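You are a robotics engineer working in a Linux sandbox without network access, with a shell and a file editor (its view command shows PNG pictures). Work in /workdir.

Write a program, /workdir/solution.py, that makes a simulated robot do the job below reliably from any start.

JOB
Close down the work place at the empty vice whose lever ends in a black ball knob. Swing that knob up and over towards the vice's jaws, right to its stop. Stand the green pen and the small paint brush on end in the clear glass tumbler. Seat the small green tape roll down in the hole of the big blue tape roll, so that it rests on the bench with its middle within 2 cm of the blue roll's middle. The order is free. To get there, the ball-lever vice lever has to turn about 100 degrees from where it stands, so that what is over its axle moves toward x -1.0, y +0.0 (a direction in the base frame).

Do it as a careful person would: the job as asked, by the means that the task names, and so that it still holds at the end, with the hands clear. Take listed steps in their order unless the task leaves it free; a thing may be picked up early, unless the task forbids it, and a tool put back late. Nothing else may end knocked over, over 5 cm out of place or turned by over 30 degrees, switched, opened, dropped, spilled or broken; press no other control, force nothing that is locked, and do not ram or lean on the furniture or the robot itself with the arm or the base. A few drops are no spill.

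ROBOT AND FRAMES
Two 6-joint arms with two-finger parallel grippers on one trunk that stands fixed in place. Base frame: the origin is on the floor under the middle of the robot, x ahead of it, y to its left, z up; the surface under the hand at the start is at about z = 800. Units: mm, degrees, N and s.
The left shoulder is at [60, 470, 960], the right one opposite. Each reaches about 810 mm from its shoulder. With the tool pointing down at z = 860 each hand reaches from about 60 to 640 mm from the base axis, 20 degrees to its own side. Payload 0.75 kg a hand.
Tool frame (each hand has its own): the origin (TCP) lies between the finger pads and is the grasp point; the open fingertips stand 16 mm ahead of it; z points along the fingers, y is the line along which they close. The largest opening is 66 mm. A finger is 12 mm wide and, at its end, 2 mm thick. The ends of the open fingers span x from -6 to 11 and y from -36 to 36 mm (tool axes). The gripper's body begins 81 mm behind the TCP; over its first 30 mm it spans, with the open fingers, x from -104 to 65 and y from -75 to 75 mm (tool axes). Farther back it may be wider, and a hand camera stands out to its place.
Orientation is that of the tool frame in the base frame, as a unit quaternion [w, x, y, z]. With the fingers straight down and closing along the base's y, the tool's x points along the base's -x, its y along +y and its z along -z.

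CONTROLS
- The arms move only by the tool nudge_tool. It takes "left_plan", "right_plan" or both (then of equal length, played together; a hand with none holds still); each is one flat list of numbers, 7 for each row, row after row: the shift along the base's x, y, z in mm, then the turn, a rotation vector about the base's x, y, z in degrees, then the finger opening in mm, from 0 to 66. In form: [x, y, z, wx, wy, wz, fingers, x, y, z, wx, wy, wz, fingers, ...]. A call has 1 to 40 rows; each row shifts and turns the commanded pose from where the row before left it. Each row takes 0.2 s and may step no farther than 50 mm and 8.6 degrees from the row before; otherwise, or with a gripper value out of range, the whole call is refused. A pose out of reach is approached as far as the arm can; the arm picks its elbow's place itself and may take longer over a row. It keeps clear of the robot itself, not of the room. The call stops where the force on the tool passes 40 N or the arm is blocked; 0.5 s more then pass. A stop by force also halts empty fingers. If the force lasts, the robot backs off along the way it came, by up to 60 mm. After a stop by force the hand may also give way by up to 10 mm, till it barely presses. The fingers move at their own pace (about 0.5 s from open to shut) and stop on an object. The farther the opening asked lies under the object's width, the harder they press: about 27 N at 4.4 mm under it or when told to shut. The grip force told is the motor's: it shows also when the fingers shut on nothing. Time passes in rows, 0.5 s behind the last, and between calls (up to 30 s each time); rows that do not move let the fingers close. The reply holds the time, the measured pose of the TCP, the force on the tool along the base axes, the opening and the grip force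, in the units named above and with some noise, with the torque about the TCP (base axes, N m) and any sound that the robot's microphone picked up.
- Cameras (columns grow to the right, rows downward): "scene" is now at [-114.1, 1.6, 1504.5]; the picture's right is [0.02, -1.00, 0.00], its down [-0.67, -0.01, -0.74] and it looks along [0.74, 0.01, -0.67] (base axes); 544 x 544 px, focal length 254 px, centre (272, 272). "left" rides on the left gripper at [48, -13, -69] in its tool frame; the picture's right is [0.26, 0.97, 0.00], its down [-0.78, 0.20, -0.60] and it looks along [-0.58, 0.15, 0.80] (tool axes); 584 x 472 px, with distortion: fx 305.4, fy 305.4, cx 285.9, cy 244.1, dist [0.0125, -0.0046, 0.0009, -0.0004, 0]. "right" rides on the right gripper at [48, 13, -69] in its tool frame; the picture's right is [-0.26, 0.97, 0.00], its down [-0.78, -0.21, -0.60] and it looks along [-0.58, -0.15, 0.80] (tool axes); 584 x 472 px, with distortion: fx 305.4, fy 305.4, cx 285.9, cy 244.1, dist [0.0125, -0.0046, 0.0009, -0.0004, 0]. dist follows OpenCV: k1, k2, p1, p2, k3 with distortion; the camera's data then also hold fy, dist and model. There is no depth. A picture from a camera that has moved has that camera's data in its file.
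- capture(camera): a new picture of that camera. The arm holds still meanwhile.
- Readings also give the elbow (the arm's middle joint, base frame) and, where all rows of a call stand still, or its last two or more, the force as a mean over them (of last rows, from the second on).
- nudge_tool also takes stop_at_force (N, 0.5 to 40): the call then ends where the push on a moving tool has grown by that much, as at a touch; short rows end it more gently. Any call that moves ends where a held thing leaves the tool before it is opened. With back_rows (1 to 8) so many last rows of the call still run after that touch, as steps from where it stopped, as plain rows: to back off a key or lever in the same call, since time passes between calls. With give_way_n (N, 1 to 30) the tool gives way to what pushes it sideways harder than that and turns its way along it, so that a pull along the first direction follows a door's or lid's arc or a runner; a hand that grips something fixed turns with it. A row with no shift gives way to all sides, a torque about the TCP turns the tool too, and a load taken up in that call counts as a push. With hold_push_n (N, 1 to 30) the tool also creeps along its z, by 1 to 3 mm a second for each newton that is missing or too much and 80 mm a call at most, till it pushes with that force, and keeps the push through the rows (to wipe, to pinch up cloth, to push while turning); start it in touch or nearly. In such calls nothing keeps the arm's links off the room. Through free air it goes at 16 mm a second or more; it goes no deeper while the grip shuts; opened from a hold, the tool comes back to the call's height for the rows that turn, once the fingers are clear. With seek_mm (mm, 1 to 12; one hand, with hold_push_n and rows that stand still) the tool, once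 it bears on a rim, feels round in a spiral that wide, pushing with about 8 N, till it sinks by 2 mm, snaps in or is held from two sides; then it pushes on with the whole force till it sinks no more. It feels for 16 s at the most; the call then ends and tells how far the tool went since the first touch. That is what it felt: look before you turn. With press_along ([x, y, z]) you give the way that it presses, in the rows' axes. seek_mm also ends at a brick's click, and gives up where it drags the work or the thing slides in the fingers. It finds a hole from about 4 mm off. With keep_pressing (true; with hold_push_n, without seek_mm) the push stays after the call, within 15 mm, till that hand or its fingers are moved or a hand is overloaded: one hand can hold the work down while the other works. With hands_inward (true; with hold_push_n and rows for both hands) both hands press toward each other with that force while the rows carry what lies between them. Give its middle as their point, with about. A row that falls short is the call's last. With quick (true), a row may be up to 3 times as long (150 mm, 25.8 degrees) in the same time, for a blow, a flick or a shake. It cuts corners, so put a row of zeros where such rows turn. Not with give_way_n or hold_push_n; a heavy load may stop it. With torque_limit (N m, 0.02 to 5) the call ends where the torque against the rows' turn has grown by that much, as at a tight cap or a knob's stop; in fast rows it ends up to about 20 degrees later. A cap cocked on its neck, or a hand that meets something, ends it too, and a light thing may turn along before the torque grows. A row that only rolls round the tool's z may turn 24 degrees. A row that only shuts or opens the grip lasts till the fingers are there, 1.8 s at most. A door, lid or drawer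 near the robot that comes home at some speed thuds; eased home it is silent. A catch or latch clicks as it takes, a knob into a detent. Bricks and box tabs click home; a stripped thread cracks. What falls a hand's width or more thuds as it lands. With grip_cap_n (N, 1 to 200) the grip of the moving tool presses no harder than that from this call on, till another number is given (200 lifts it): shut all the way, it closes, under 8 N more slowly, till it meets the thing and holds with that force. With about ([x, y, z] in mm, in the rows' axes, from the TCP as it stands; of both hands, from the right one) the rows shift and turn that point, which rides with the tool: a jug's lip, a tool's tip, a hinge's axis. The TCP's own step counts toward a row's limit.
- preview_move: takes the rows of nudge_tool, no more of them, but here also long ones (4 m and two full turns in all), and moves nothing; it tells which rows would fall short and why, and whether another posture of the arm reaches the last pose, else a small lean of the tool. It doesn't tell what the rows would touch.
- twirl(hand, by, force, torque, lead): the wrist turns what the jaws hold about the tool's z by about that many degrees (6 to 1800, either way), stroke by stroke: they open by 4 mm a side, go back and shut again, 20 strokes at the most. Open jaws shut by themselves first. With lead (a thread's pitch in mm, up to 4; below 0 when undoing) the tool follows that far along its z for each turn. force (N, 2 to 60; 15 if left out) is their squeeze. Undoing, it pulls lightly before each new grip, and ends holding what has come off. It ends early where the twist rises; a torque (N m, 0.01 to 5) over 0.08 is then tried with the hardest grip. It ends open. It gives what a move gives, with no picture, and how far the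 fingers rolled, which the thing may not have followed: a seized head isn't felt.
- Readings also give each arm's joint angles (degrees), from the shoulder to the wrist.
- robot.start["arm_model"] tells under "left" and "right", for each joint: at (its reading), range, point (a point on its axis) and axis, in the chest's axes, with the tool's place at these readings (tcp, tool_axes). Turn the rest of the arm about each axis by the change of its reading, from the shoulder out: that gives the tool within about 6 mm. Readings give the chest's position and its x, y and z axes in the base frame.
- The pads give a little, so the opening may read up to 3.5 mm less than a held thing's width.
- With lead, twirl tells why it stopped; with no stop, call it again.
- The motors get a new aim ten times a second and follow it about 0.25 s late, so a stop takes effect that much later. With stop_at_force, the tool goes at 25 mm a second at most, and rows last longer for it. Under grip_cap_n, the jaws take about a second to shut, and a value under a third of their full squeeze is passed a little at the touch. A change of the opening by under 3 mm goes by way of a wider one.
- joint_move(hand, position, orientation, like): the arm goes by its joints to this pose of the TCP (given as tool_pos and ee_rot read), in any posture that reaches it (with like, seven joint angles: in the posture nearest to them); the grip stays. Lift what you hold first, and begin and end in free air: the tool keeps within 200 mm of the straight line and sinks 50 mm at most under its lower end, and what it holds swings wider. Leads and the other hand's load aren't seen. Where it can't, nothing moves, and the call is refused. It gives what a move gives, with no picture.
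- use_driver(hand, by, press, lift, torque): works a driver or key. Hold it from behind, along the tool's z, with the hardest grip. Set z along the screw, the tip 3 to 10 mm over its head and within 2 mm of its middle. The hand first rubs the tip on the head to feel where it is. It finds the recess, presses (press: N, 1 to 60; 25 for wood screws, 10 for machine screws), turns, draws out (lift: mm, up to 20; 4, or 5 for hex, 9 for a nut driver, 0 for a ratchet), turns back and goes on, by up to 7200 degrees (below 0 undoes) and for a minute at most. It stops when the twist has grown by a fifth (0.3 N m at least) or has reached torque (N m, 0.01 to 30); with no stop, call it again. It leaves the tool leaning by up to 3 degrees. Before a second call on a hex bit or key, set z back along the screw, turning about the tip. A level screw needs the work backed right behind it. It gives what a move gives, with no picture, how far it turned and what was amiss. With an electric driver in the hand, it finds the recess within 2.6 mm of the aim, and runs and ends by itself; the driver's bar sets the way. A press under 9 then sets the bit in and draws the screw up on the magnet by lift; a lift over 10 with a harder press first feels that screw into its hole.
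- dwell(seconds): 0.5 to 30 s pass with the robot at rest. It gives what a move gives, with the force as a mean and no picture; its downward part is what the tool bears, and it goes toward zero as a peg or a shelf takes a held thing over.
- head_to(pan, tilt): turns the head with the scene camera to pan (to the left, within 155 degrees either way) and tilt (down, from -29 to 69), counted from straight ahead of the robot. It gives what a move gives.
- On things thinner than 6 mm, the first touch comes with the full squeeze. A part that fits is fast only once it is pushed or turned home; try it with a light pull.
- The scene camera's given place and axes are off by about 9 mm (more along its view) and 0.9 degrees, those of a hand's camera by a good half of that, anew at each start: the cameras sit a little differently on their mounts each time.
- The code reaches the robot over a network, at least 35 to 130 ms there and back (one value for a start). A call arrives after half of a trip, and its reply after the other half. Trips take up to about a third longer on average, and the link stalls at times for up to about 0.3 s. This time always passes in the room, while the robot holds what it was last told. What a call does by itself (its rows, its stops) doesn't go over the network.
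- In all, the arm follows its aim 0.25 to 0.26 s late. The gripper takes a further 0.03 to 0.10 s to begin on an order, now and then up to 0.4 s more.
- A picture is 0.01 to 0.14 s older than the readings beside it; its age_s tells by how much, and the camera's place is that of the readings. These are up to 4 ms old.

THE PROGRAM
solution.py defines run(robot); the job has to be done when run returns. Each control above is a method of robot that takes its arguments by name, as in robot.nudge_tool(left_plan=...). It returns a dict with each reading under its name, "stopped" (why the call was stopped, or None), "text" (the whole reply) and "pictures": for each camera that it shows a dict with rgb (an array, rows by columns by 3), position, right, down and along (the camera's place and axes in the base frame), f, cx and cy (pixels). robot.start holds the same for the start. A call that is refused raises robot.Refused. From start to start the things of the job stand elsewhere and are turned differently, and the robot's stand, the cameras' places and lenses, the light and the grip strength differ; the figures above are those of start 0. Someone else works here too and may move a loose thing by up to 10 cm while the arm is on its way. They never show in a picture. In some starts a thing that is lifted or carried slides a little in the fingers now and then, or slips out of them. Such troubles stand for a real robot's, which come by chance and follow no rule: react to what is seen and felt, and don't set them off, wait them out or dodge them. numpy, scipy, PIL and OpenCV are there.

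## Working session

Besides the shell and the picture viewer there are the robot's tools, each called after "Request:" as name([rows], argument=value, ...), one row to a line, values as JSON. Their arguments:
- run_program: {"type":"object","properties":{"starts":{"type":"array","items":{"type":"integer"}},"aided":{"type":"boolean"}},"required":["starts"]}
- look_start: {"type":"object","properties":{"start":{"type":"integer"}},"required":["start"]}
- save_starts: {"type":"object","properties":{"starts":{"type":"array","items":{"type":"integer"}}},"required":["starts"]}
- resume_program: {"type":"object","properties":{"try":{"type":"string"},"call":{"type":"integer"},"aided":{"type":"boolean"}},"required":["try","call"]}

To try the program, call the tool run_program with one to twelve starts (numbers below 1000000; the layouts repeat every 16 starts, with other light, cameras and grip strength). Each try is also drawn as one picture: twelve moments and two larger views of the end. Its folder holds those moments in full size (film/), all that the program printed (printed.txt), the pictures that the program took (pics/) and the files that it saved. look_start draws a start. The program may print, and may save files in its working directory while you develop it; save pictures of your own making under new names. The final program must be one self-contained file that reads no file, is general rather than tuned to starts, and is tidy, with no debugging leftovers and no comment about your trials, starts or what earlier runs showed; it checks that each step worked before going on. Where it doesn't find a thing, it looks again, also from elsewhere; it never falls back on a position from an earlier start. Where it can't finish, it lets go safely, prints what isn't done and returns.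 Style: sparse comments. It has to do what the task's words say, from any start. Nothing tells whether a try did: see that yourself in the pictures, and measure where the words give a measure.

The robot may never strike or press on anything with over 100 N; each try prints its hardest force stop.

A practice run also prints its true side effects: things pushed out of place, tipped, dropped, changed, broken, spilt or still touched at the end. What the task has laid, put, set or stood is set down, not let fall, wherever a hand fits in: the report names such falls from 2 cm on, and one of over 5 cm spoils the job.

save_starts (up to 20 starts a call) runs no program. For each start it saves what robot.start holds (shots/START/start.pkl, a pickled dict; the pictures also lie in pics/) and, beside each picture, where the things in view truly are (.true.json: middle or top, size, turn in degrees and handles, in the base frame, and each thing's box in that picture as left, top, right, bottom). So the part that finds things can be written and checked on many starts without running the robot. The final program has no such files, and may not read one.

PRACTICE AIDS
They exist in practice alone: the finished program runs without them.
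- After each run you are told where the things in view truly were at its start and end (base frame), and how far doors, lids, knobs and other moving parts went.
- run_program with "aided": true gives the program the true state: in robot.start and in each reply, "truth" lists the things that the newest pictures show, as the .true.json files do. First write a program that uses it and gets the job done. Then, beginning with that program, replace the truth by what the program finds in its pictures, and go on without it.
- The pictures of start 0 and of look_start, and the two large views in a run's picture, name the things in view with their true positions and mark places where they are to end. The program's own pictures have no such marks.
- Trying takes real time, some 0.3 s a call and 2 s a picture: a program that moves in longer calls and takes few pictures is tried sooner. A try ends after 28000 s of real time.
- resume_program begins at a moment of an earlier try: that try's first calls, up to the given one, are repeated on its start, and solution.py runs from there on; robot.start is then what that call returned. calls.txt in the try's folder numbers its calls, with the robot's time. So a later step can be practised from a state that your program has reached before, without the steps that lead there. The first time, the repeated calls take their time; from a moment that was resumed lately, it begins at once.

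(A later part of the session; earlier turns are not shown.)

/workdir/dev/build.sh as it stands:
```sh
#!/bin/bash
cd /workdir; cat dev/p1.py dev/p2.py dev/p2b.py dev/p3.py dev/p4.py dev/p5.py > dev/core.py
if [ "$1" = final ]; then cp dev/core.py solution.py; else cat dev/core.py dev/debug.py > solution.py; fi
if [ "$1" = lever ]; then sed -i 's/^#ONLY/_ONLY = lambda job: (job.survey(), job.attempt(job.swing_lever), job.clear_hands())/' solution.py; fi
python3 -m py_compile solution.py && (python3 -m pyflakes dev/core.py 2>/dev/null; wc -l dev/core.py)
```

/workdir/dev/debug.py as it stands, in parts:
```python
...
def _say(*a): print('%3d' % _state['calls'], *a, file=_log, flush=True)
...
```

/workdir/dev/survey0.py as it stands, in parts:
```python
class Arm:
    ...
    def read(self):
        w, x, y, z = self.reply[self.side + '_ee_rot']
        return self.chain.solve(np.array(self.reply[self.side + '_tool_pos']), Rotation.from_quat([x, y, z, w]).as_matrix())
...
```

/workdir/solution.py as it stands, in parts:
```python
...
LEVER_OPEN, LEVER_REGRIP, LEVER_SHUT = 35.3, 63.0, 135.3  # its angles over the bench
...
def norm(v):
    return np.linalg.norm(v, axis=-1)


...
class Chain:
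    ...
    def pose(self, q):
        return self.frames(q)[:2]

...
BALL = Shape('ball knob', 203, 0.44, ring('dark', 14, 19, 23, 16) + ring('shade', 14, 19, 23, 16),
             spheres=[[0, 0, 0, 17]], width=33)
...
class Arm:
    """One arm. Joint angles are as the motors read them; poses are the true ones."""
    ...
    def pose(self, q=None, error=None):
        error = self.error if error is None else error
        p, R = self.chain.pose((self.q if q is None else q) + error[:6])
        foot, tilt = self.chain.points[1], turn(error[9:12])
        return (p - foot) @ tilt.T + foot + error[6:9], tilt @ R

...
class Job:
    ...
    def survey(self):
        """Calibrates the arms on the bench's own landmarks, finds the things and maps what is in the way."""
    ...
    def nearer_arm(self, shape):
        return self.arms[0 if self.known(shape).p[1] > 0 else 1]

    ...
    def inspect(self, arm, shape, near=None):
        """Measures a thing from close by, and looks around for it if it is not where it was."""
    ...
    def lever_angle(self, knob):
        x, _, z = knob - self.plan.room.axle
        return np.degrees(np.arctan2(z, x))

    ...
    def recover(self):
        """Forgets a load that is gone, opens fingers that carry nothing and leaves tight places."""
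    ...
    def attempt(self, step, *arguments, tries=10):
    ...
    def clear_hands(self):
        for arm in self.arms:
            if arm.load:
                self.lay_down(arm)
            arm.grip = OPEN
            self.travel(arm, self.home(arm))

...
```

View /workdir/runs/029_start76/film.png

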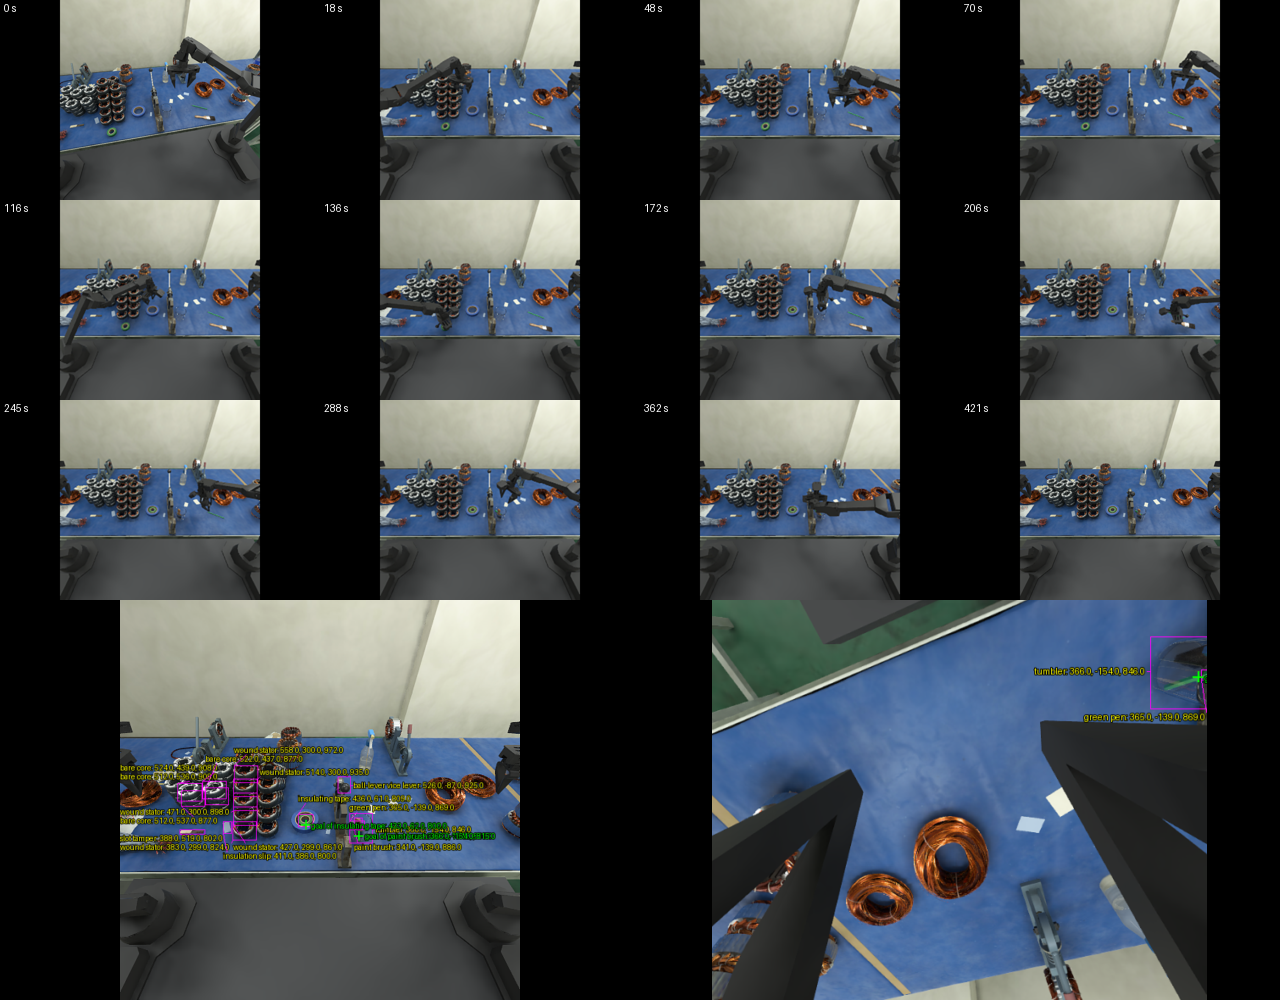

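View /workdir/dev/a.png

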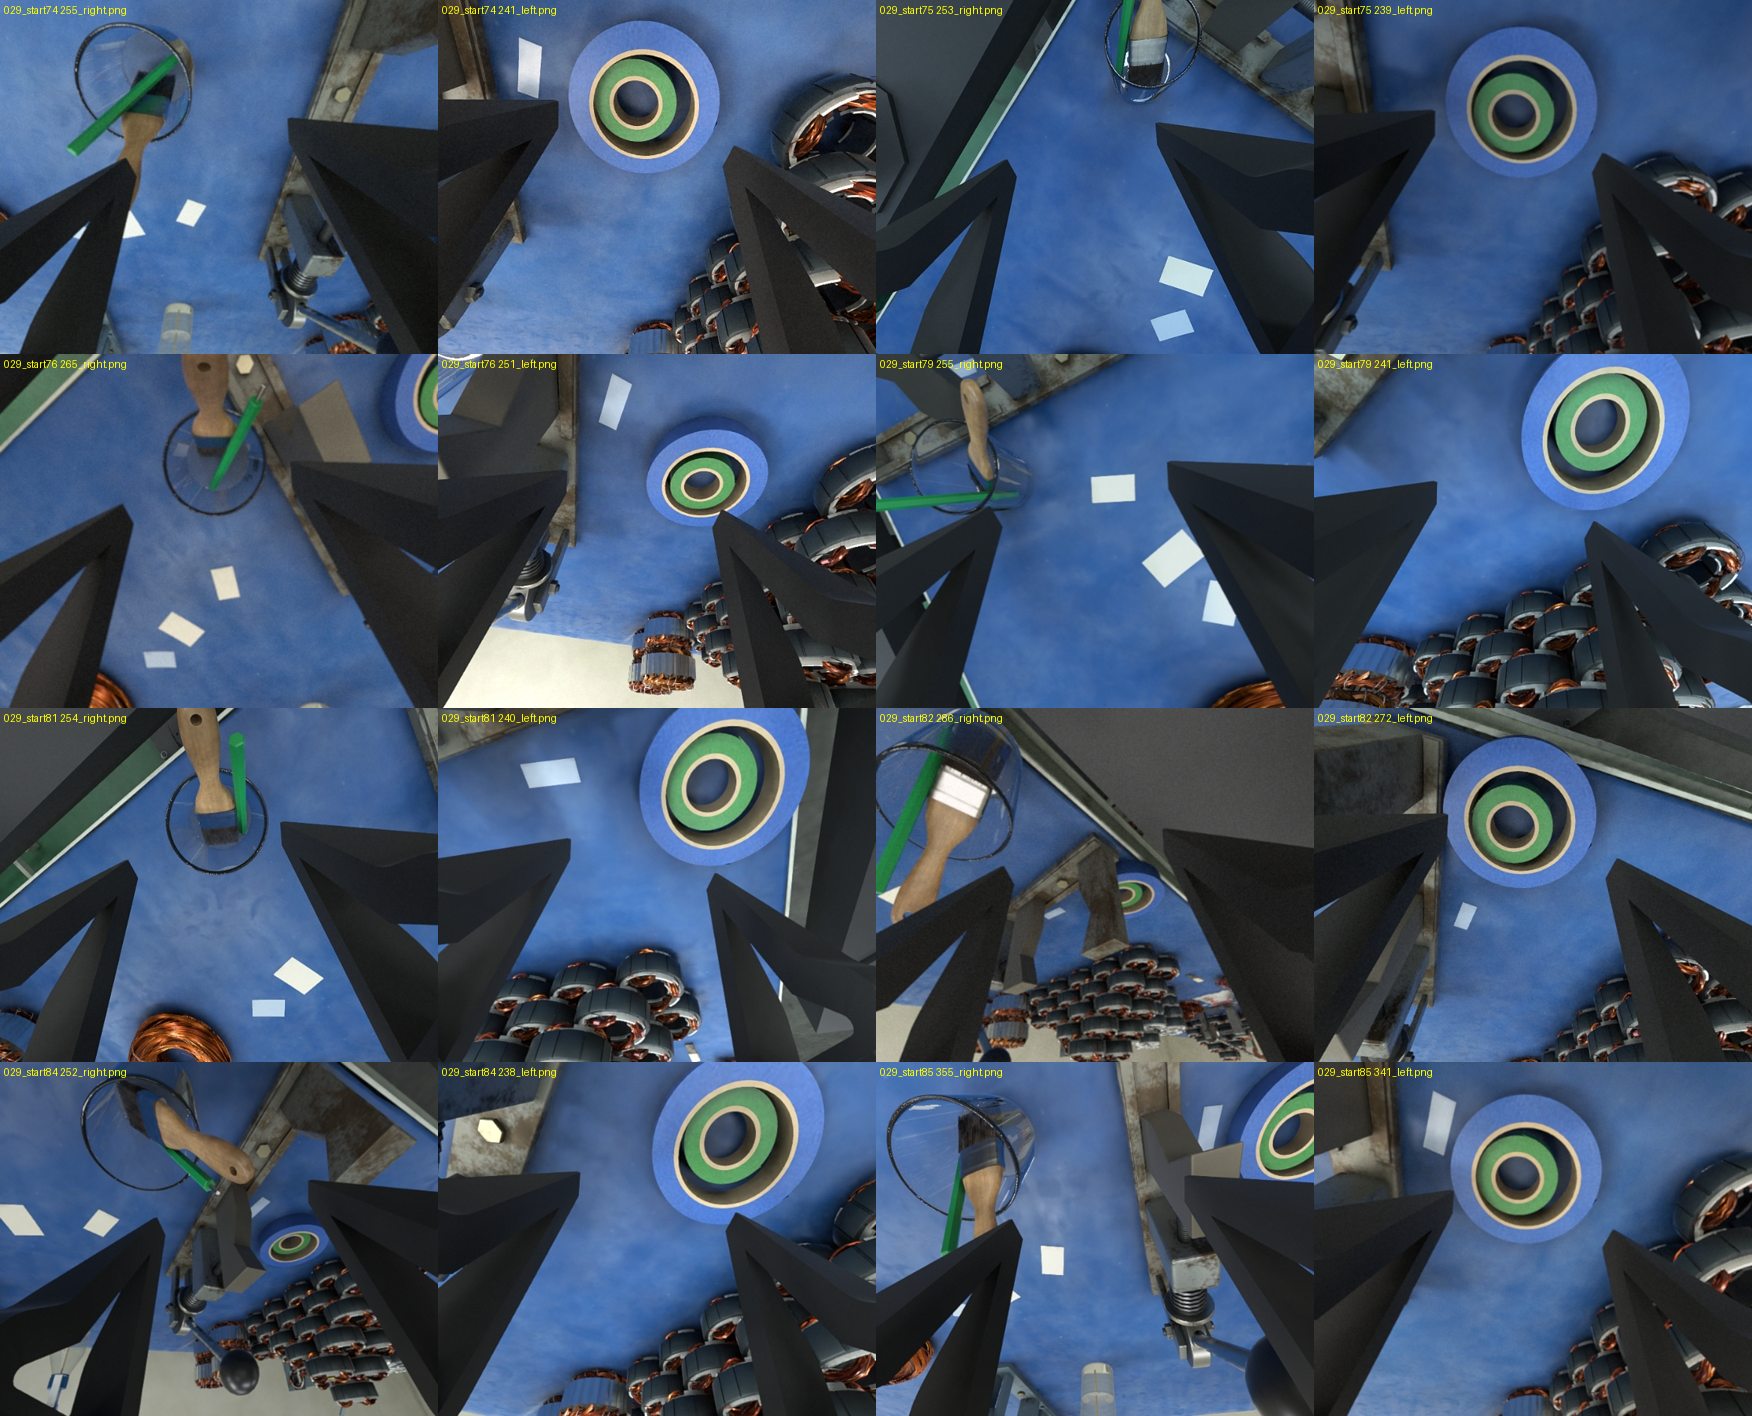

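```bash
cd /workdir && grep -n -B8 -A3 joint_move runs/029_start85/calls.txt | tail -42; cat dev/feel.py; cat dev/debug.py
```

```text
1:1 1.0 s joint_move
2:2 2.8 s joint_move
3-3 4.0 s head_to
4-4 4.1 s capture
5-5 5.9 s nudge_tool
--
161-161 280.4 s capture
162-162 285.2 s nudge_tool
163-163 285.3 s capture
164-164 288.1 s nudge_tool
165-165 288.1 s capture
166-166 289.6 s nudge_tool
167-167 291.5 s nudge_tool
168-168 293.3 s nudge_tool
169:169 294.1 s joint_move
170-170 296.0 s nudge_tool
171-171 298.8 s nudge_tool
172-172 301.4 s nudge_tool
--
267-267 451.2 s nudge_tool
268-268 452.6 s nudge_tool
269-269 452.7 s capture
270-270 454.7 s nudge_tool
271-271 456.2 s nudge_tool
272-272 457.6 s nudge_tool
273-273 459.4 s nudge_tool
274-274 463.4 s nudge_tool
275:275 464.2 s joint_move
276-276 466.1 s nudge_tool
277-277 468.3 s nudge_tool
278-278 470.1 s nudge_tool
import sys,re,glob,numpy as np
for f in sorted(sum([glob.glob(f'runs/{a}*/dbg.txt') for a in sys.argv[1:]],[])):
    L=open(f).read().split('\n'); k=[i for i,l in enumerate(L) if 'squeeze (66.0,)' in l]
    if not k: continue
    j=k[-1]-1; rows=[]
    while ' move ' in L[j]:
        m=re.search(r'move . \[(.*?)\] err \[(.*?)\].*F \[(.*?)\]',L[j]); rows.insert(0,[np.array(g.split(),float) for g in m.groups()]); j-=1
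    t=np.array([-np.sin(np.radians(140)),0,np.cos(np.radians(140))]); p0=rows[0][0]
    seen=[l for l in L[k[-1]:] if 'search_knob' in l][0]; s=np.array(re.search(r'\[(.*?)\]',seen)[1].split(),float)
    print(f[5:-8].replace('start',''),'gain',*['%.1f'%((b[0]-a[0])@t/3.44) for a,b in zip(rows,rows[1:])],'| lag',*['%.1f'%(-r[1]@t/3.44) for r in rows],'| F',*['%d'%np.linalg.norm(r[2]) for r in rows[-3:]])


# ================= development logging (not part of the final program)
import functools, pickle, time, traceback
_log = open('dbg.txt', 'w'); _state = dict(calls=0, truth={}, job=None)
np.set_printoptions(precision=1, suppress=True, linewidth=220)
def _say(*a): print('%3d' % _state['calls'], *a, file=_log, flush=True)
def _fmt(v):
    if isinstance(v, Thing): return '<%s %s ax%s s%.2f>' % (v.shape.name, v.p, (v.R[:, 0] * 100).round().astype(int), v.score)
    if isinstance(v, Shape): return v.name
    if isinstance(v, Arm): return v.side
    if isinstance(v, (tuple, list)): return '(' + ' '.join(_fmt(x) for x in v) + ')' if len(v) < 7 else '[%d]' % len(v)
    if isinstance(v, np.ndarray): return str(v) if v.size <= 6 else '#'
    if isinstance(v, float): return '%.2f' % v
    return str(v) if isinstance(v, (int, str, bool, type(None))) else '.'
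def _wrap(owner, name, args=True):
    f = getattr(owner, name) if owner else globals()[name]
    @functools.wraps(f)
    def g(*a, **k):
        try: r = f(*a, **k)
        except Exception as e:
            _say(name, 'RAISED', repr(e)[:200]); raise
        _say(name, _fmt(a[1:] if owner else a) if args else '', '->', _fmt(r)); return r
    setattr(owner, name, g) if owner else globals().__setitem__(name, g)
for _n in ('confirm', 'check_load'): _wrap(Job, _n, False)
for _n in ('pick', 'place', 'is_put', 'swing_lever', 'let_go', 'lay_down'): _wrap(Job, _n)
for _n in ('search', 'search_tumbler', 'search_knob'): _wrap(None, _n, False)
_wrap(Planner, 'picking', False)
_wrap(Arm, 'carried', False)
_NAMES = {'green roll': 'insulating tape', 'blue roll': 'masking tape', 'tumbler': 'tumbler', 'pen': 'green pen', 'brush': 'paint brush'}
_survey = Job.survey
def _sv(self):
    _survey(self); T = _state['truth']
    pairs = [(T[_NAMES[s.name]][0][:2], (t.p + t.R[:, 0] * {'brush': 25, 'pen': 5}.get(s.name, 0))[:2]) for s, t in self.things.items() if _NAMES.get(s.name) in T]
    if len(pairs) > 2:
        a, b = np.array(pairs).transpose(1, 0, 2); A, B = a - a.mean(0), b - b.mean(0)
        Rf = turn(np.degrees(np.arctan2((A[:, 0] * B[:, 1] - A[:, 1] * B[:, 0]).sum(), (A * B).sum())) * UP)
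        _state['fit'] = Rf, np.r_[b.mean(0) - Rf[:2, :2] @ a.mean(0), 0]
Job.survey = _sv
_follow = Arm.follow
def _f(self, path, *a, **k):
    try: _follow(self, path, *a, **k)
    finally:
        goal = np.atleast_2d(path)[-1]; r = self.reply
        name = self.load and _NAMES.get(self.load.shape.name)
        if name in _state['truth'] and _state.get('fit'):
            Rf, tf = _state['fit']; p, R = self.pose(); d = R.T @ (Rf @ np.array(_state['truth'][name][0]) + tf - p) - [0, 0, 11]
            m = self.load.p + self.load.R[:, 0] * {'brush': 25, 'pen': 5}.get(self.load.shape.name, 0) - [0, 0, 11] - (self.load.R[:, 2] * 9.5 if self.load.shape is GREEN_ROLL else 0)
            _say('  HAND', self.load.shape.name, 'true', d.round(), 'pitch %.0f len %.0f' % (np.degrees(np.arctan2(d[2], d[0])), norm(d)), 'model pitch %.0f len %.0f' % (np.degrees(np.arctan2(m[2], m[0])), norm(m)))
        if _state['job'].plan and np.isfinite(goal).all():
            _say('  move', self.side[0], self.pose()[0].round(), 'err', self.pose()[0] - self.pose(goal)[0], 'dq', ((self.q - goal) * 10).round().astype(int), 'F', np.round(r[self.side + '_ft_force']).astype(int), 'o', self.opening, 't', r['clock'])
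Arm.follow = _f
_squeeze = Arm.squeeze
def _s(self, *a, **k):
    p = self.pose()[0]; _squeeze(self, *a, **k)
    _say('  squeeze', a, 'o', self.opening, 'gf', self.reply[self.side + '_gripper_force'], 'shift', self.pose()[0] - p)
Arm.squeeze = _s
class _Robot:
    def __init__(self, robot): self.robot, self.start, self.Refused = robot, robot.start, robot.Refused
    def __getattr__(self, name):
        f = getattr(self.robot, name)
        def g(**k):
            _state['calls'] += 1; r = f(**k)
            if r.get('stopped'): _say('STOPPED', r['stopped'])
            if 'ound' in r.get('text', '') and name != 'capture': _say('TEXT', [l for l in r['text'].split('\n') if 'ound' in l])
            for t in r.get('truth') or []:
                if t['name'] in ('green pen', 'paint brush', 'tumbler', 'insulating tape', 'masking tape', 'ball-lever vice lever'):
                    now = (t['centre'], t.get('tilt'), t.get('yaw'), t.get('foot_top_z'), t.get('now'))
                    if _state['truth'].get(t['name']) != now: _say('  TRUE', t['name'], *now)
                    _state['truth'][t['name']] = now
            return r
        return g
_views = []
_look = Arm.look
def _l(self, *a, **k):
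    v = _look(self, *a, **k)
    _views.append(dict(truth=dict(_state['truth']), call=_state['calls'], side=self.side, q=v.q, opening=self.opening, args=a[:1], past=len(a) > 1 and a[1] is not None or k.get('past') is not None, load=self.load and (self.load.shape.name, self.load.p, self.load.R)))
    return v
Arm.look = _l
_ONLY = None
#ONLY
def run(robot):
    job = _state['job'] = Job(_Robot(robot)); t = time.time()
    try: _ONLY(job) if _ONLY else job.run()
    except Exception: traceback.print_exc(limit=-3); traceback.print_exc(file=_log)
    pickle.dump(dict(views=_views, errors=[a.error for a in job.arms], height=job.plan and job.plan.room.height, things={s.name: (t.p, t.R) for s, t in job.things.items()}, start={k: v for k, v in robot.start.items()}), open('dbg.pkl', 'wb'))
    _say('errors', *[a.error for a in job.arms], 'real %.0f s' % (time.time() - t))
```

```bash
cd /workdir && ls dev/bak028; for f in p3 p4 p5; do diff dev/bak028/$f.py dev/$f.py | head -150; done | grep -v '^---' | cut -c1-190 | head -230
```

```text
p1.py
p2.py
p2b.py
p3.py
p4.py
p5.py
22c22,23
<     return np.vstack([np.linspace(a, b, count, endpoint=False) for a, b in zip(stations, stations[1:])] + [stations[-1]])
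>     legs = [np.linspace(a, b, count, endpoint=False) for a, b in zip(stations, stations[1:])]
>     return np.vstack(legs + [stations[-1]])
44c45,46
<         return self.chain.solve(np.array(self.reply[self.side + '_tool_pos']), Rotation.from_quat([x, y, z, w]).as_matrix())
>         p = np.array(self.reply[self.side + '_tool_pos'])
>         return self.chain.solve(p, Rotation.from_quat([x, y, z, w]).as_matrix())
66c68,69
<         low, high = np.maximum(self.chain.low, [-180, -180, 22, -150, 7, -180]), np.minimum(self.chain.high, [180, 180, 180, 150, 180, 180])
>         low = np.maximum(self.chain.low, [-180, -180, 22, -150, 7, -180])
>         high = np.minimum(self.chain.high, [180, 180, 180, 150, 180, 180])
123c126
<         """How far the command must lie beyond q to carry the arm's weight and, moving that way, overcome its friction."""
>         """How far the command must lie beyond q to carry the arm's weight and overcome its friction that way."""
126,127c129,132
<         for centre, mass, count in ((points[..., 2, :], 0.8, 2), (points[..., 4, :], 0.6, 3), (p - 110 * R[..., 2], 0.75, 6)):
<             torque[..., :count] += (axes * np.cross(centre[..., None, :] - points, -0.0098 * mass * UP)).sum(-1)[..., :count]
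>         masses = (points[..., 2, :], 0.8, 2), (points[..., 4, :], 0.6, 3), (p - 110 * R[..., 2], 0.75, 6)
>         for centre, mass, count in masses:
>             moments = np.cross(centre[..., None, :] - points, -0.0098 * mass * UP)
>             torque[..., :count] += (axes * moments).sum(-1)[..., :count]
146c151,152
<         self.command('joint_move', hand=self.side, position=p.tolist(), orientation=[w, x, y, z], like=np.insert(aim, 2, 0).tolist())
>         self.command('joint_move', hand=self.side, position=p.tolist(), orientation=[w, x, y, z],
>                      like=np.insert(aim, 2, 0).tolist())
184c190,191
<         return self.solve(start + share * (p - start), turn(share * turn_of((axes if R is None else R) @ axes.T)) @ axes)
>         change = turn_of((axes if R is None else R) @ axes.T)
>         return self.solve(start + share * (p - start), turn(share * change) @ axes)
4a5,25
> HOVER = 40.0
> REGRIP = 40.0  # the cost of laying a thing elsewhere first
> SPREAD = {GREEN_ROLL: 15, PEN: 24, BRUSH: 22}  # how much wider than the thing the fingers open
> RISE = {BLUE_ROLL: 45, TUMBLER: 110}  # from how high a load is let into its goal
> RIM_CROSSING = {BRUSH: 22, PEN: 26}
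> 
> 
> def in_hand(thing, p, R):
>     """The thing in the frame of a tool that closes on it at this pose."""
>     where, axes = R.T @ (thing.p - p), R.T @ thing.R
>     if thing.shape.holds:
>         grip = where - (where @ axes[:, 0]) * axes[:, 0]
>         long = unit(axes[:, 0] * [1, 0, 1])
>         where = grip * [1, 0, 1] + (where @ axes[:, 0]) * long
>         side = np.array([0, np.sign(axes[1, 1]), 0])
>         axes = np.c_[long, side, np.cross(long, side)]
>     else:
>         where[1] = np.sign(where[1]) * np.sqrt(max(thing.shape.wall[0] ** 2 - where[0] ** 2, 0))
>     return Thing(thing.shape, where, axes)
> 
> 
39c60,61
<                 options.append(((np.maximum(1 - gap / 45, 0) ** 3).sum() + 0.017 * np.hypot(first, last) - 0.02 * min(over, 0), gap.min(), stations))
>                 cost = (np.maximum(1 - gap / 45, 0) ** 3).sum() + 0.017 * np.hypot(first, last) - 0.02 * min(over, 0)
>                 options.append((cost, gap.min(), stations))
49c71,72
<         k, ahead, aside, reach = grid(np.arange(len(choices)), [-0.15, -0.35], np.linspace(-0.6, 0.6, 5), [distance, distance + 50])
>         k, ahead, aside, reach = grid(np.arange(len(choices)), [-0.15, -0.35], np.linspace(-0.6, 0.6, 5),
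>                                       [distance, distance + 50])
56c79,80
<         seen = in_parts(lambda i: lookup(free, arm.eye.pixels((marks - C[i, None]) @ (R[i] @ axes))).mean(1), np.arange(len(C)))
>         seen = in_parts(lambda i: lookup(free, arm.eye.pixels((marks - C[i, None]) @ (R[i] @ axes))).mean(1),
>                         np.arange(len(C)))
78c102
<         """Candidate tool poses on a thing that lies on the bench, its lower end in its own frame, and how poor each hold is."""
>         """Candidate tool poses on a lying thing, its lower end in its own frame, and how poor each hold is."""
90c114,115
<             tips, cost = BENCH + (raised if raised > 5 else min(raised, 0) / 2), cost + np.abs(twist) / 5 + (tilt / 33) ** 2 + 4 * (way < 0)
>             tips = BENCH + (raised if raised > 5 else min(raised, 0) / 2)
>             cost = cost + np.abs(twist) / 5 + (tilt / 33) ** 2 + 4 * (way < 0)
113c138,139
<             points = p[:, None, None] + (load.shape.spheres[:, :3] @ np.swapaxes(R, 1, 2))[:, None] + np.arange(0, 110, 10)[:, None, None] * UP
>             resting = p[:, None] + load.shape.spheres[:, :3] @ np.swapaxes(R, 1, 2)
>             points = resting[:, None] + np.arange(0, 110, 10)[:, None, None] * UP
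154c180,182
<         """The best way to take the thing: (arm, position, axes, lower end). With no lower end it has to be laid elsewhere first."""
>         """The best way to take the thing: (arm, position, axes, lower end).
> 
>         With no lower end it has to be laid elsewhere first."""
168c196,197
<         where, axes = np.c_[now.p[0] + x, now.p[1] + y, np.full(len(x), load.shape.z)], turn((bearing(now.R[:, 0]) + spin)[:, None] * UP)
>         where = np.c_[now.p[0] + x, now.p[1] + y, np.full(len(x), load.shape.z)]
>         axes = turn((bearing(now.R[:, 0]) + spin)[:, None] * UP)
173,174c202,204
<         cost = np.maximum(65 - free, 0) / 6 + (np.hypot(x, y) + np.abs(spin) + (norm(where - goal.p) if goal else 0)) / 100
<         cost += self.cost(arm, arm.solve(p, R), arm.opening + 14, [load.shape]) + arm.strain(arm.solve(p + HOVER * UP, R))
>         detour = np.hypot(x, y) + np.abs(spin) + (norm(where - goal.p) if goal else 0)
>         cost = np.maximum(65 - free, 0) / 6 + detour / 100 + arm.strain(arm.solve(p + HOVER * UP, R))
>         cost += self.cost(arm, arm.solve(p, R), arm.opening + 14, [load.shape])
184c214,215
<         gap = (rod_distance(p[..., None, :] + BODY[:, :3] @ np.swapaxes(R, -1, -2), self.room.axle, knob) - BODY[:, 3]).min(-1)
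>         body = p[..., None, :] + BODY[:, :3] @ np.swapaxes(R, -1, -2)
>         gap = (rod_distance(body, self.room.axle, knob) - BODY[:, 3]).min(-1)
191c222
<         At both ends shoulder and elbow should turn the same way: against each other, their friction reads as a large force."""
>         At both ends shoulder and elbow should turn the same way, or their friction reads as a large force."""
215,235d245
< 
< 
< HOVER = 40.0
< REGRIP = 40.0  # the cost of laying a thing elsewhere first
< SPREAD = {GREEN_ROLL: 15, PEN: 24, BRUSH: 22}
< RISE = {BLUE_ROLL: 45, TUMBLER: 110}
< RIM_CROSSING = {BRUSH: 22, PEN: 26}
< 
< 
< def in_hand(thing, p, R):
<     """The thing in the frame of a tool that closes on it at this pose."""
<     where, axes = R.T @ (thing.p - p), R.T @ thing.R
<     if thing.shape.holds:
<         grip = where - (where @ axes[:, 0]) * axes[:, 0]
<         long = unit(axes[:, 0] * [1, 0, 1])
<         where = grip * [1, 0, 1] + (where @ axes[:, 0]) * long
<         side = np.array([0, np.sign(axes[1, 1]), 0])
<         axes = np.c_[long, side, np.cross(long, side)]
<     else:
<         where[1] = np.sign(where[1]) * np.sqrt(max(thing.shape.wall[0] ** 2 - where[0] ** 2, 0))
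<     return Thing(thing.shape, where, axes)
112c112,113
<                 self.spot(shape, self.photograph(arm, last, 290), np.r_[last.p[:2], shape.z], 45 if shape is BALL else 170)
>                 views = self.photograph(arm, last, 290)
>                 self.spot(shape, views, np.r_[last.p[:2], shape.z], 45 if shape is BALL else 170)
143c144,145
<             return load.shape.score([view], p + (load.p + t) @ R.T, R @ load.R) - 0.004 * np.square(t / [4, 0.5, 2]).sum(1)
>             unlikely = 0.004 * np.square(t / [4, 0.5, 2]).sum(1)
>             return load.shape.score([view], p + (load.p + t) @ R.T, R @ load.R) - unlikely
223a226,228
>         self.let_down(arm, goal, p, R, inward)
> 
>     def let_down(self, arm, goal, p, R, inward):
285c290
<         """Grips the knob and leads it to an angle, then on in small steps until it goes no farther. Returns it as seen afterwards."""
>         """Leads the knob to an angle, then on in small steps until it goes no farther; returns it as seen then."""
329c334,335
<                 self.things[lost.shape] = Thing(lost.shape, np.r_[lost.p[:2], lost.shape.z], turn(bearing(lost.R[:, 0]) * UP))
>                 below = np.r_[lost.p[:2], lost.shape.z]
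>                 self.things[lost.shape] = Thing(lost.shape, below, turn(bearing(lost.R[:, 0]) * UP))
```

```bash
cd /workdir && python3 - <<'E'
import glob,re
for f in sorted(glob.glob('runs/02[5-8]*/dbg.txt')):
    L=open(f).read().split('\n'); k=[i for i,l in enumerate(L) if 'squeeze (66.0,)' in l]
    if not k: continue
    print(f[5:-8], L[k[0]-1][:170])
E
```

```text
025_start34 172   move r [ 667.  -83. 1065.] err [-0.9  1.7 -1.4] dq [ 2 -1  3 -1 -3  2] F [ 4  6 -6] o 31.1 t 303.6
025_start35 201   move l [ 661.  125. 1065.] err [ 0.2 -2.5  0.3] dq [ 3  0  1  1 -7 -3] F [11 -8 -6] o 31.3 t 345.8
025_start37 207   move r [ 665.  -89. 1070.] err [0.3 2.4 0. ] dq [  2   1   0   2  -7 -11] F [  6   6 -10] o 31.2 t 367.2
025_start38 188   move l [ 666.  117. 1070.] err [ 0.4 -3.3  1.8] dq [ 3  2 -3  5 -6 -8] F [ 27 -12  -2] o 31.1 t 331.0
025_start39 176   move l [ 665.  113. 1069.] err [ 1.3 -3.5  0.6] dq [  2   6 -10   2  -2  -7] F [13 -7 -7] o 31.4 t 334.0
025_start40 204   move l [ 665.  109. 1069.] err [-0.  -1.6  1.4] dq [ 3  0 -2 -6 -3  3] F [10 -7 -8] o 31.4 t 359.8
025_start41 179   move l [ 661.  209. 1074.] err [ 0.5 -4.2  1.9] dq [ 4  1 -3  0 -6 -9] F [ 9 -5 -8] o 31.4 t 316.8
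025_start42 176   move r [ 654.  -94. 1070.] err [ 0.1  2.7 -1. ] dq [ 3  2  0  1 -5 -2] F [18 10 -6] o 31.8 t 322.6
025_start43 181   move r [ 661.  -82. 1070.] err [-1.3  4.7 -2.2] dq [ 4  5 -5  2  0 -4] F [26 14 -4] o 31.5 t 321.7
025_start44 350   move r [ 660.  -92. 1069.] err [-1.6  5.7 -1.8] dq [ 5  4 -1  6 -4 -4] F [12  9 -8] o 31.2 t 600.2
025_start45 194   move l [ 658.  106. 1066.] err [-0.3 -1.6 -1.9] dq [ 2  0  2  0 -4  0] F [14 -9 -8] o 31.6 t 335.9
025_start49 207   move l [ 421.  120. 1016.] err [ 3.5 -3.9  0.1] dq [ -5   3  -6  -8 -11 -12] F [ 21 -14   6] o 32.6 t 372.7
027_start50 191   move r [ 671.  -78. 1065.] err [ 0.2  2.9 -3. ] dq [ 3  6 -9 -9  0 12] F [10  9 -8] o 30.4 t 335.5
027_start51 176   move l [ 659.  126. 1070.] err [-1.1 -4.8  2.9] dq [  4   0  -1  10  -5 -11] F [ 19 -11  -3] o 31.3 t 318.4
027_start52 207   move l [ 656.  116. 1070.] err [-0.4 -1.1  0.6] dq [ 2 -1  0 -7 -3  6] F [ 2 -3 -8] o 31.4 t 372.1
027_start53 187   move r [ 662.  -89. 1075.] err [-1.1  3.7  4.3] dq [  3  -1   0   8  -6 -15] F [ 7  6 -7] o 31.3 t 335.3
027_start54 281   move l [ 664.  118. 1068.] err [ 0.3 -1.7  0.4] dq [  1   2  -2   3  -2 -10] F [ 8 -6 -8] o 31.4 t 488.2
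027_start55 219   move l [ 665.  114. 1066.] err [ 0.6 -1.  -0.2] dq [ 2  2 -5 -7 -1 10] F [ 7 -5 -5] o 31.0 t 381.3
027_start56 200   move l [ 661.  109. 1056.] err [ 1.8  2.1 -4.3] dq [-1  0  7 -2 -8 10] F [20 -8 -5] o 30.4 t 357.3
027_start57 175   move l [ 660.  208. 1067.] err [ 1.  -1.5 -0.6] dq [ 2  0  4  3 -9 -5] F [12 -4 -7] o 31.1 t 306.0
027_start58 174   move r [ 654.  -94. 1071.] err [-0.3  4.1  0.3] dq [ 4  3 -5 -3 -5  5] F [ 8  8 -6] o 31.9 t 302.1
027_start59 200   move r [ 662.  -84. 1069.] err [0.1 2.6 2.5] dq [ 2  2 -6  0 -2  1] F [20 10 -3] o 31.2 t 361.9
027_start60 180   move r [ 657.  -95. 1067.] err [-1.1  3.2 -1.4] dq [ 3 -1  6  6 -7 -9] F [12  9 -5] o 31.9 t 312.4
027_start61 182   move l [ 659.  107. 1067.] err [ 0.2 -1.8 -2.6] dq [ 2  2  2  4 -4 -6] F [15 -8 -7] o 31.5 t 326.0
028_start62 174   move l [ 655.  115. 1061.] err [ 0.3 -0.9 -1.4] dq [ 2 -1  4  0 -7  5] F [14 -8 -4] o 31.5 t 305.8
028_start63 182   move l [ 659.  115. 1064.] err [ 1.9 -1.4 -2. ] dq [ 1  4 -2  1 -6 -8] F [ 17 -10  -6] o 31.3 t 339.7
028_start64 239   move l [ 665.  104. 1067.] err [ 0.6 -1.9 -0.1] dq [ 2  3 -5 -1 -2 -2] F [ 3 -4 -8] o 31.7 t 409.4
028_start65 186   move l [ 662.  125. 1071.] err [-1.4 -4.2  1.7] dq [ 5 -2  3  0 -8 -6] F [11 -8 -6] o 31.5 t 319.5
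028_start66 172   move r [ 666.  -84. 1070.] err [1.  1.5 2.4] dq [ 2  2 -5 -2 -4 -2] F [18 10 -4] o 31.3 t 306.8
028_start67 182   move l [ 657.  124. 1059.] err [-0.1  0.6 -1.7] dq [ 1 -3  8 -2 -7  1] F [11 -7 -6] o 31.0 t 316.0
028_start68 230   move l [ 659.  115. 1070.] err [-2.3 -3.7 -0.3] dq [ 5 -2  3 -7 -4  4] F [ 1 -5 -8] o 30.4 t 409.4
028_start69 166   move r [ 663.  -89. 1065.] err [ 2.   1.6 -4. ] dq [ 1  7 -4  1 -4  2] F [17  9 -7] o 31.5 t 308.1
028_start70 172   move l [ 665.  118. 1069.] err [ 0.9 -2.1  1. ] dq [  1   0   3  10 -10 -18] F [ 23 -11  -6] o 31.2 t 306.9
028_start71 194   move l [ 664.  113. 1068.] err [-0.1 -1.5  1.2] dq [ 2 -1  0 -1 -4  2] F [ 9 -6 -8] o 31.1 t 352.2
028_start72 179   move l [ 667.  108. 1064.] err [ 1.8  0.2 -1.1] dq [ 0  3 -3 -2 -3  7] F [ 27 -10  -3] o 30.8 t 336.6
028_start73 177   move l [ 659.  209. 1069.] err [ 1.1 -1.1  0.6] dq [ 1  1 -2  1 -3  0] F [27 -9 -2] o 31.7 t 308.8
```

```bash
cd /workdir && mkdir -p dev/bak029 && cp dev/p*.py dev/bak029/ && cp solution.py dev/bak029/solution_final.py && dev/build.sh && cat >> solution.py <<'E'

_lk = Job.lead_knob
def _lead(self, arm, path):
    send = Arm.send
    def rows(a, aims):
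        for aim in aims:
            before = a.q
            send(a, aim[None])
            r = a.reply
            _say('  row ang %.1f' % self.lever_angle(a.pose()[0]), 'rad %.1f' % norm((a.pose()[0] - self.plan.room.axle)[[0, 2]]), 'q', a.q, 'step', a.q - before, 'aim-q', ((aim - a.q) * 100).round().astype(int), 'F', np.round(r[a.side + '_ft_force']).astype(int), 'T', r[a.side + '_wrist_torque'])
    Arm.send = rows
    try: return _lk(self, arm, path)
    finally: Arm.send = send
Job.lead_knob = _lead
def _only(job):
    job.survey(); arm = job.nearer_arm(BALL); knob, _ = job.inspect(arm, BALL)
    job.attempt(job.stroke, arm, knob, LEVER_REGRIP, tries=1); job.recover(); job.clear_hands()
_ONLY = _only
E
python3 -m py_compile solution.py
```

```text
1475 dev/core.py
```

Request:
run_program(starts=[76,85])

```text
start 76: the program ran to its end; ended at 158 s after 92 calls; force stops 0; side effects: none; picture: runs/030_start76/film.png
truly, at the start (base frame, mm): ball-lever vice lever middle [620.0, -87.0, 924.0], turned to 100.0 degrees (shut 0.0, open 100.0); green pen middle [391.0, -452.0, 804.0], turned 61.0 degrees; tumbler middle [366.0, -154.0, 846.0], turned 136.0 degrees; paint brush middle [280.0, -450.0, 806.0], turned -108.0 degrees; insulating tape middle [283.0, 254.0, 809.0], turned -99.0 degrees; ball-lever vice jaw middle [432.0, -87.0, 879.0], slid to -12.0 (shut -14.0, open 2.0); bare core middle [512.0, 536.0, 908.0], turned -167.0 degrees; bare core middle [524.0, 439.0, 908.0], turned -104.0 degrees; wound stator middle [514.0, 300.0, 935.0], turned 179.0 degrees; wound stator middle [471.0, 300.0, 898.0], turned -88.0 degrees; bare core middle [512.0, 537.0, 877.0], turned -110.0 degrees; bare core middle [522.0, 437.0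, 877.0], turned -170.0 degrees; wound stator middle [558.0, 300.0, 972.0], turned -92.0 degrees; wound stator middle [427.0, 299.0, 861.0], turned -91.0 degrees; slot tamper middle [388.0, 519.0, 802.0], turned -90.0 degrees; bare core middle [602.0, 520.0, 939.0], turned -115.0 degrees
truly, at the end (base frame, mm): ball-lever vice lever middle [599.0, -87.0, 942.0], turned to 72.5 degrees (shut 0.0, open 100.0); green pen middle [391.0, -452.0, 804.0], turned 61.0 degrees; tumbler middle [366.0, -154.0, 846.0], turned 136.0 degrees; paint brush middle [280.0, -450.0, 806.0], turned -108.0 degrees; insulating tape middle [283.0, 254.0, 809.0], turned -99.0 degrees; bare core middle [512.0, 536.0, 908.0], turned -167.0 degrees; bare core middle [524.0, 439.0, 908.0], turned -104.0 degrees; wound stator middle [471.0, 300.0, 898.0], turned -88.0 degrees; slot tamper middle [388.0, 519.0, 802.0], turned -90.0 degrees; bare core middle [512.0, 537.0, 877.0], turned -110.0 degrees; wound stator middle [514.0, 300.0, 935.0], turned 179.0 degrees; wound stator middle [427.0, 299.0, 861.0], turned -91.0 degrees; bare core middle [522.0, 437.0, 877.0], turned -170.0 degrees; wound stator middle [558.0, 300.0, 972.0], turned -92.0 degrees; wound stator middle [383.0, 299.0, 824.0], turned -90.0 degrees; insulation slip middle [411.0, 386.0, 800.0], turned -155.0 degrees
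truly, parts that move: ball-lever vice lever turns from 0 (shut) to 100 (open) degrees: 100 at the start, 72.5 to 100 on the way, 72.5 at the end; ball-lever vice jaw slides from -14 (shut) to 2 (open) mm: -12 at the start, -12 to -8.7 on the way, -8.7 at the end; spray trigger turns from 0 (shut) to 20 (open) degrees: -0 at the start, -0 to -0 on the way, -0 at the end; red-grip vice lever turns from 0 (shut) to 100 (open) degrees: -0.8 at the start, -0.8 to -0.8 on the way, -0.8 at the end; red-grip vice jaw slides from -14 (shut) to 2 (open) mm: 0.1 at the start, 0.1 to 0.1 on the way, 0.1 at the end

start 85: the program ran to its end; ended at 157 s after 93 calls; force stops 0; side effects: none; picture: runs/030_start85/film.png
truly, at the start (base frame, mm): ball-lever vice lever middle [620.0, -87.0, 924.0], turned to 100.0 degrees (shut 0.0, open 100.0); green pen middle [400.0, -229.0, 804.0], turned -71.0 degrees; tumbler middle [278.0, -183.0, 846.0], turned 166.0 degrees; paint brush middle [331.0, -391.0, 806.0], turned 71.0 degrees; insulating tape middle [240.0, 210.0, 809.0], turned -143.0 degrees; ball-lever vice jaw middle [432.0, -87.0, 879.0], slid to -12.0 (shut -14.0, open 2.0); bare core middle [512.0, 536.0, 908.0], turned -167.0 degrees; bare core middle [524.0, 439.0, 908.0], turned -104.0 degrees; wound stator middle [514.0, 300.0, 935.0], turned 179.0 degrees; wound stator middle [471.0, 300.0, 898.0], turned -88.0 degrees; bare core middle [512.0, 537.0, 877.0], turned -110.0 degrees; bare core middle [522.0, 437.0, 877.0], turned -170.0 degrees; wound stator middle [558.0, 300.0, 972.0], turned -92.0 degrees; wound stator middle [427.0, 299.0, 861.0], turned -91.0 degrees; slot tamper middle [388.0, 519.0, 802.0], turned -90.0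 degrees; bare core middle [602.0, 520.0, 939.0], turned -115.0 degrees
truly, at the end (base frame, mm): ball-lever vice lever middle [600.0, -87.0, 942.0], turned to 74.0 degrees (shut 0.0, open 100.0); green pen middle [400.0, -229.0, 804.0], turned -71.0 degrees; tumbler middle [278.0, -183.0, 846.0], turned 166.0 degrees; paint brush middle [331.0, -391.0, 806.0], turned 71.0 degrees; insulating tape middle [240.0, 210.0, 809.0], turned -143.0 degrees; bare core middle [512.0, 536.0, 908.0], turned -167.0 degrees; bare core middle [524.0, 439.0, 908.0], turned -104.0 degrees; slot tamper middle [388.0, 519.0, 802.0], turned -90.0 degrees; bare core middle [512.0, 537.0, 877.0], turned -110.0 degrees; wound stator middle [471.0, 300.0, 898.0], turned -88.0 degrees; wound stator middle [514.0, 300.0, 935.0], turned 179.0 degrees; bare core middle [522.0, 437.0, 877.0], turned -170.0 degrees; wound stator middle [427.0, 299.0, 861.0], turned -91.0 degrees; wound stator middle [558.0, 300.0, 972.0], turned -92.0 degrees; insulation slip middle [411.0, 386.0, 800.0], turned -155.0 degrees; wound stator middle [383.0, 299.0, 824.0], turned -90.0 degrees
truly, parts that move: ball-lever vice lever turns from 0 (shut) to 100 (open) degrees: 100 at the start, 74 to 100 on the way, 74 at the end; ball-lever vice jaw slides from -14 (shut) to 2 (open) mm: -12 at the start, -12 to -8.9 on the way, -8.9 at the end; spray trigger turns from 0 (shut) to 20 (open) degrees: -0 at the start, -0 to -0 on the way, -0 at the end; red-grip vice lever turns from 0 (shut) to 100 (open) degrees: -0.8 at the start, -0.8 to -0.8 on the way, -0.8 at the end
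```

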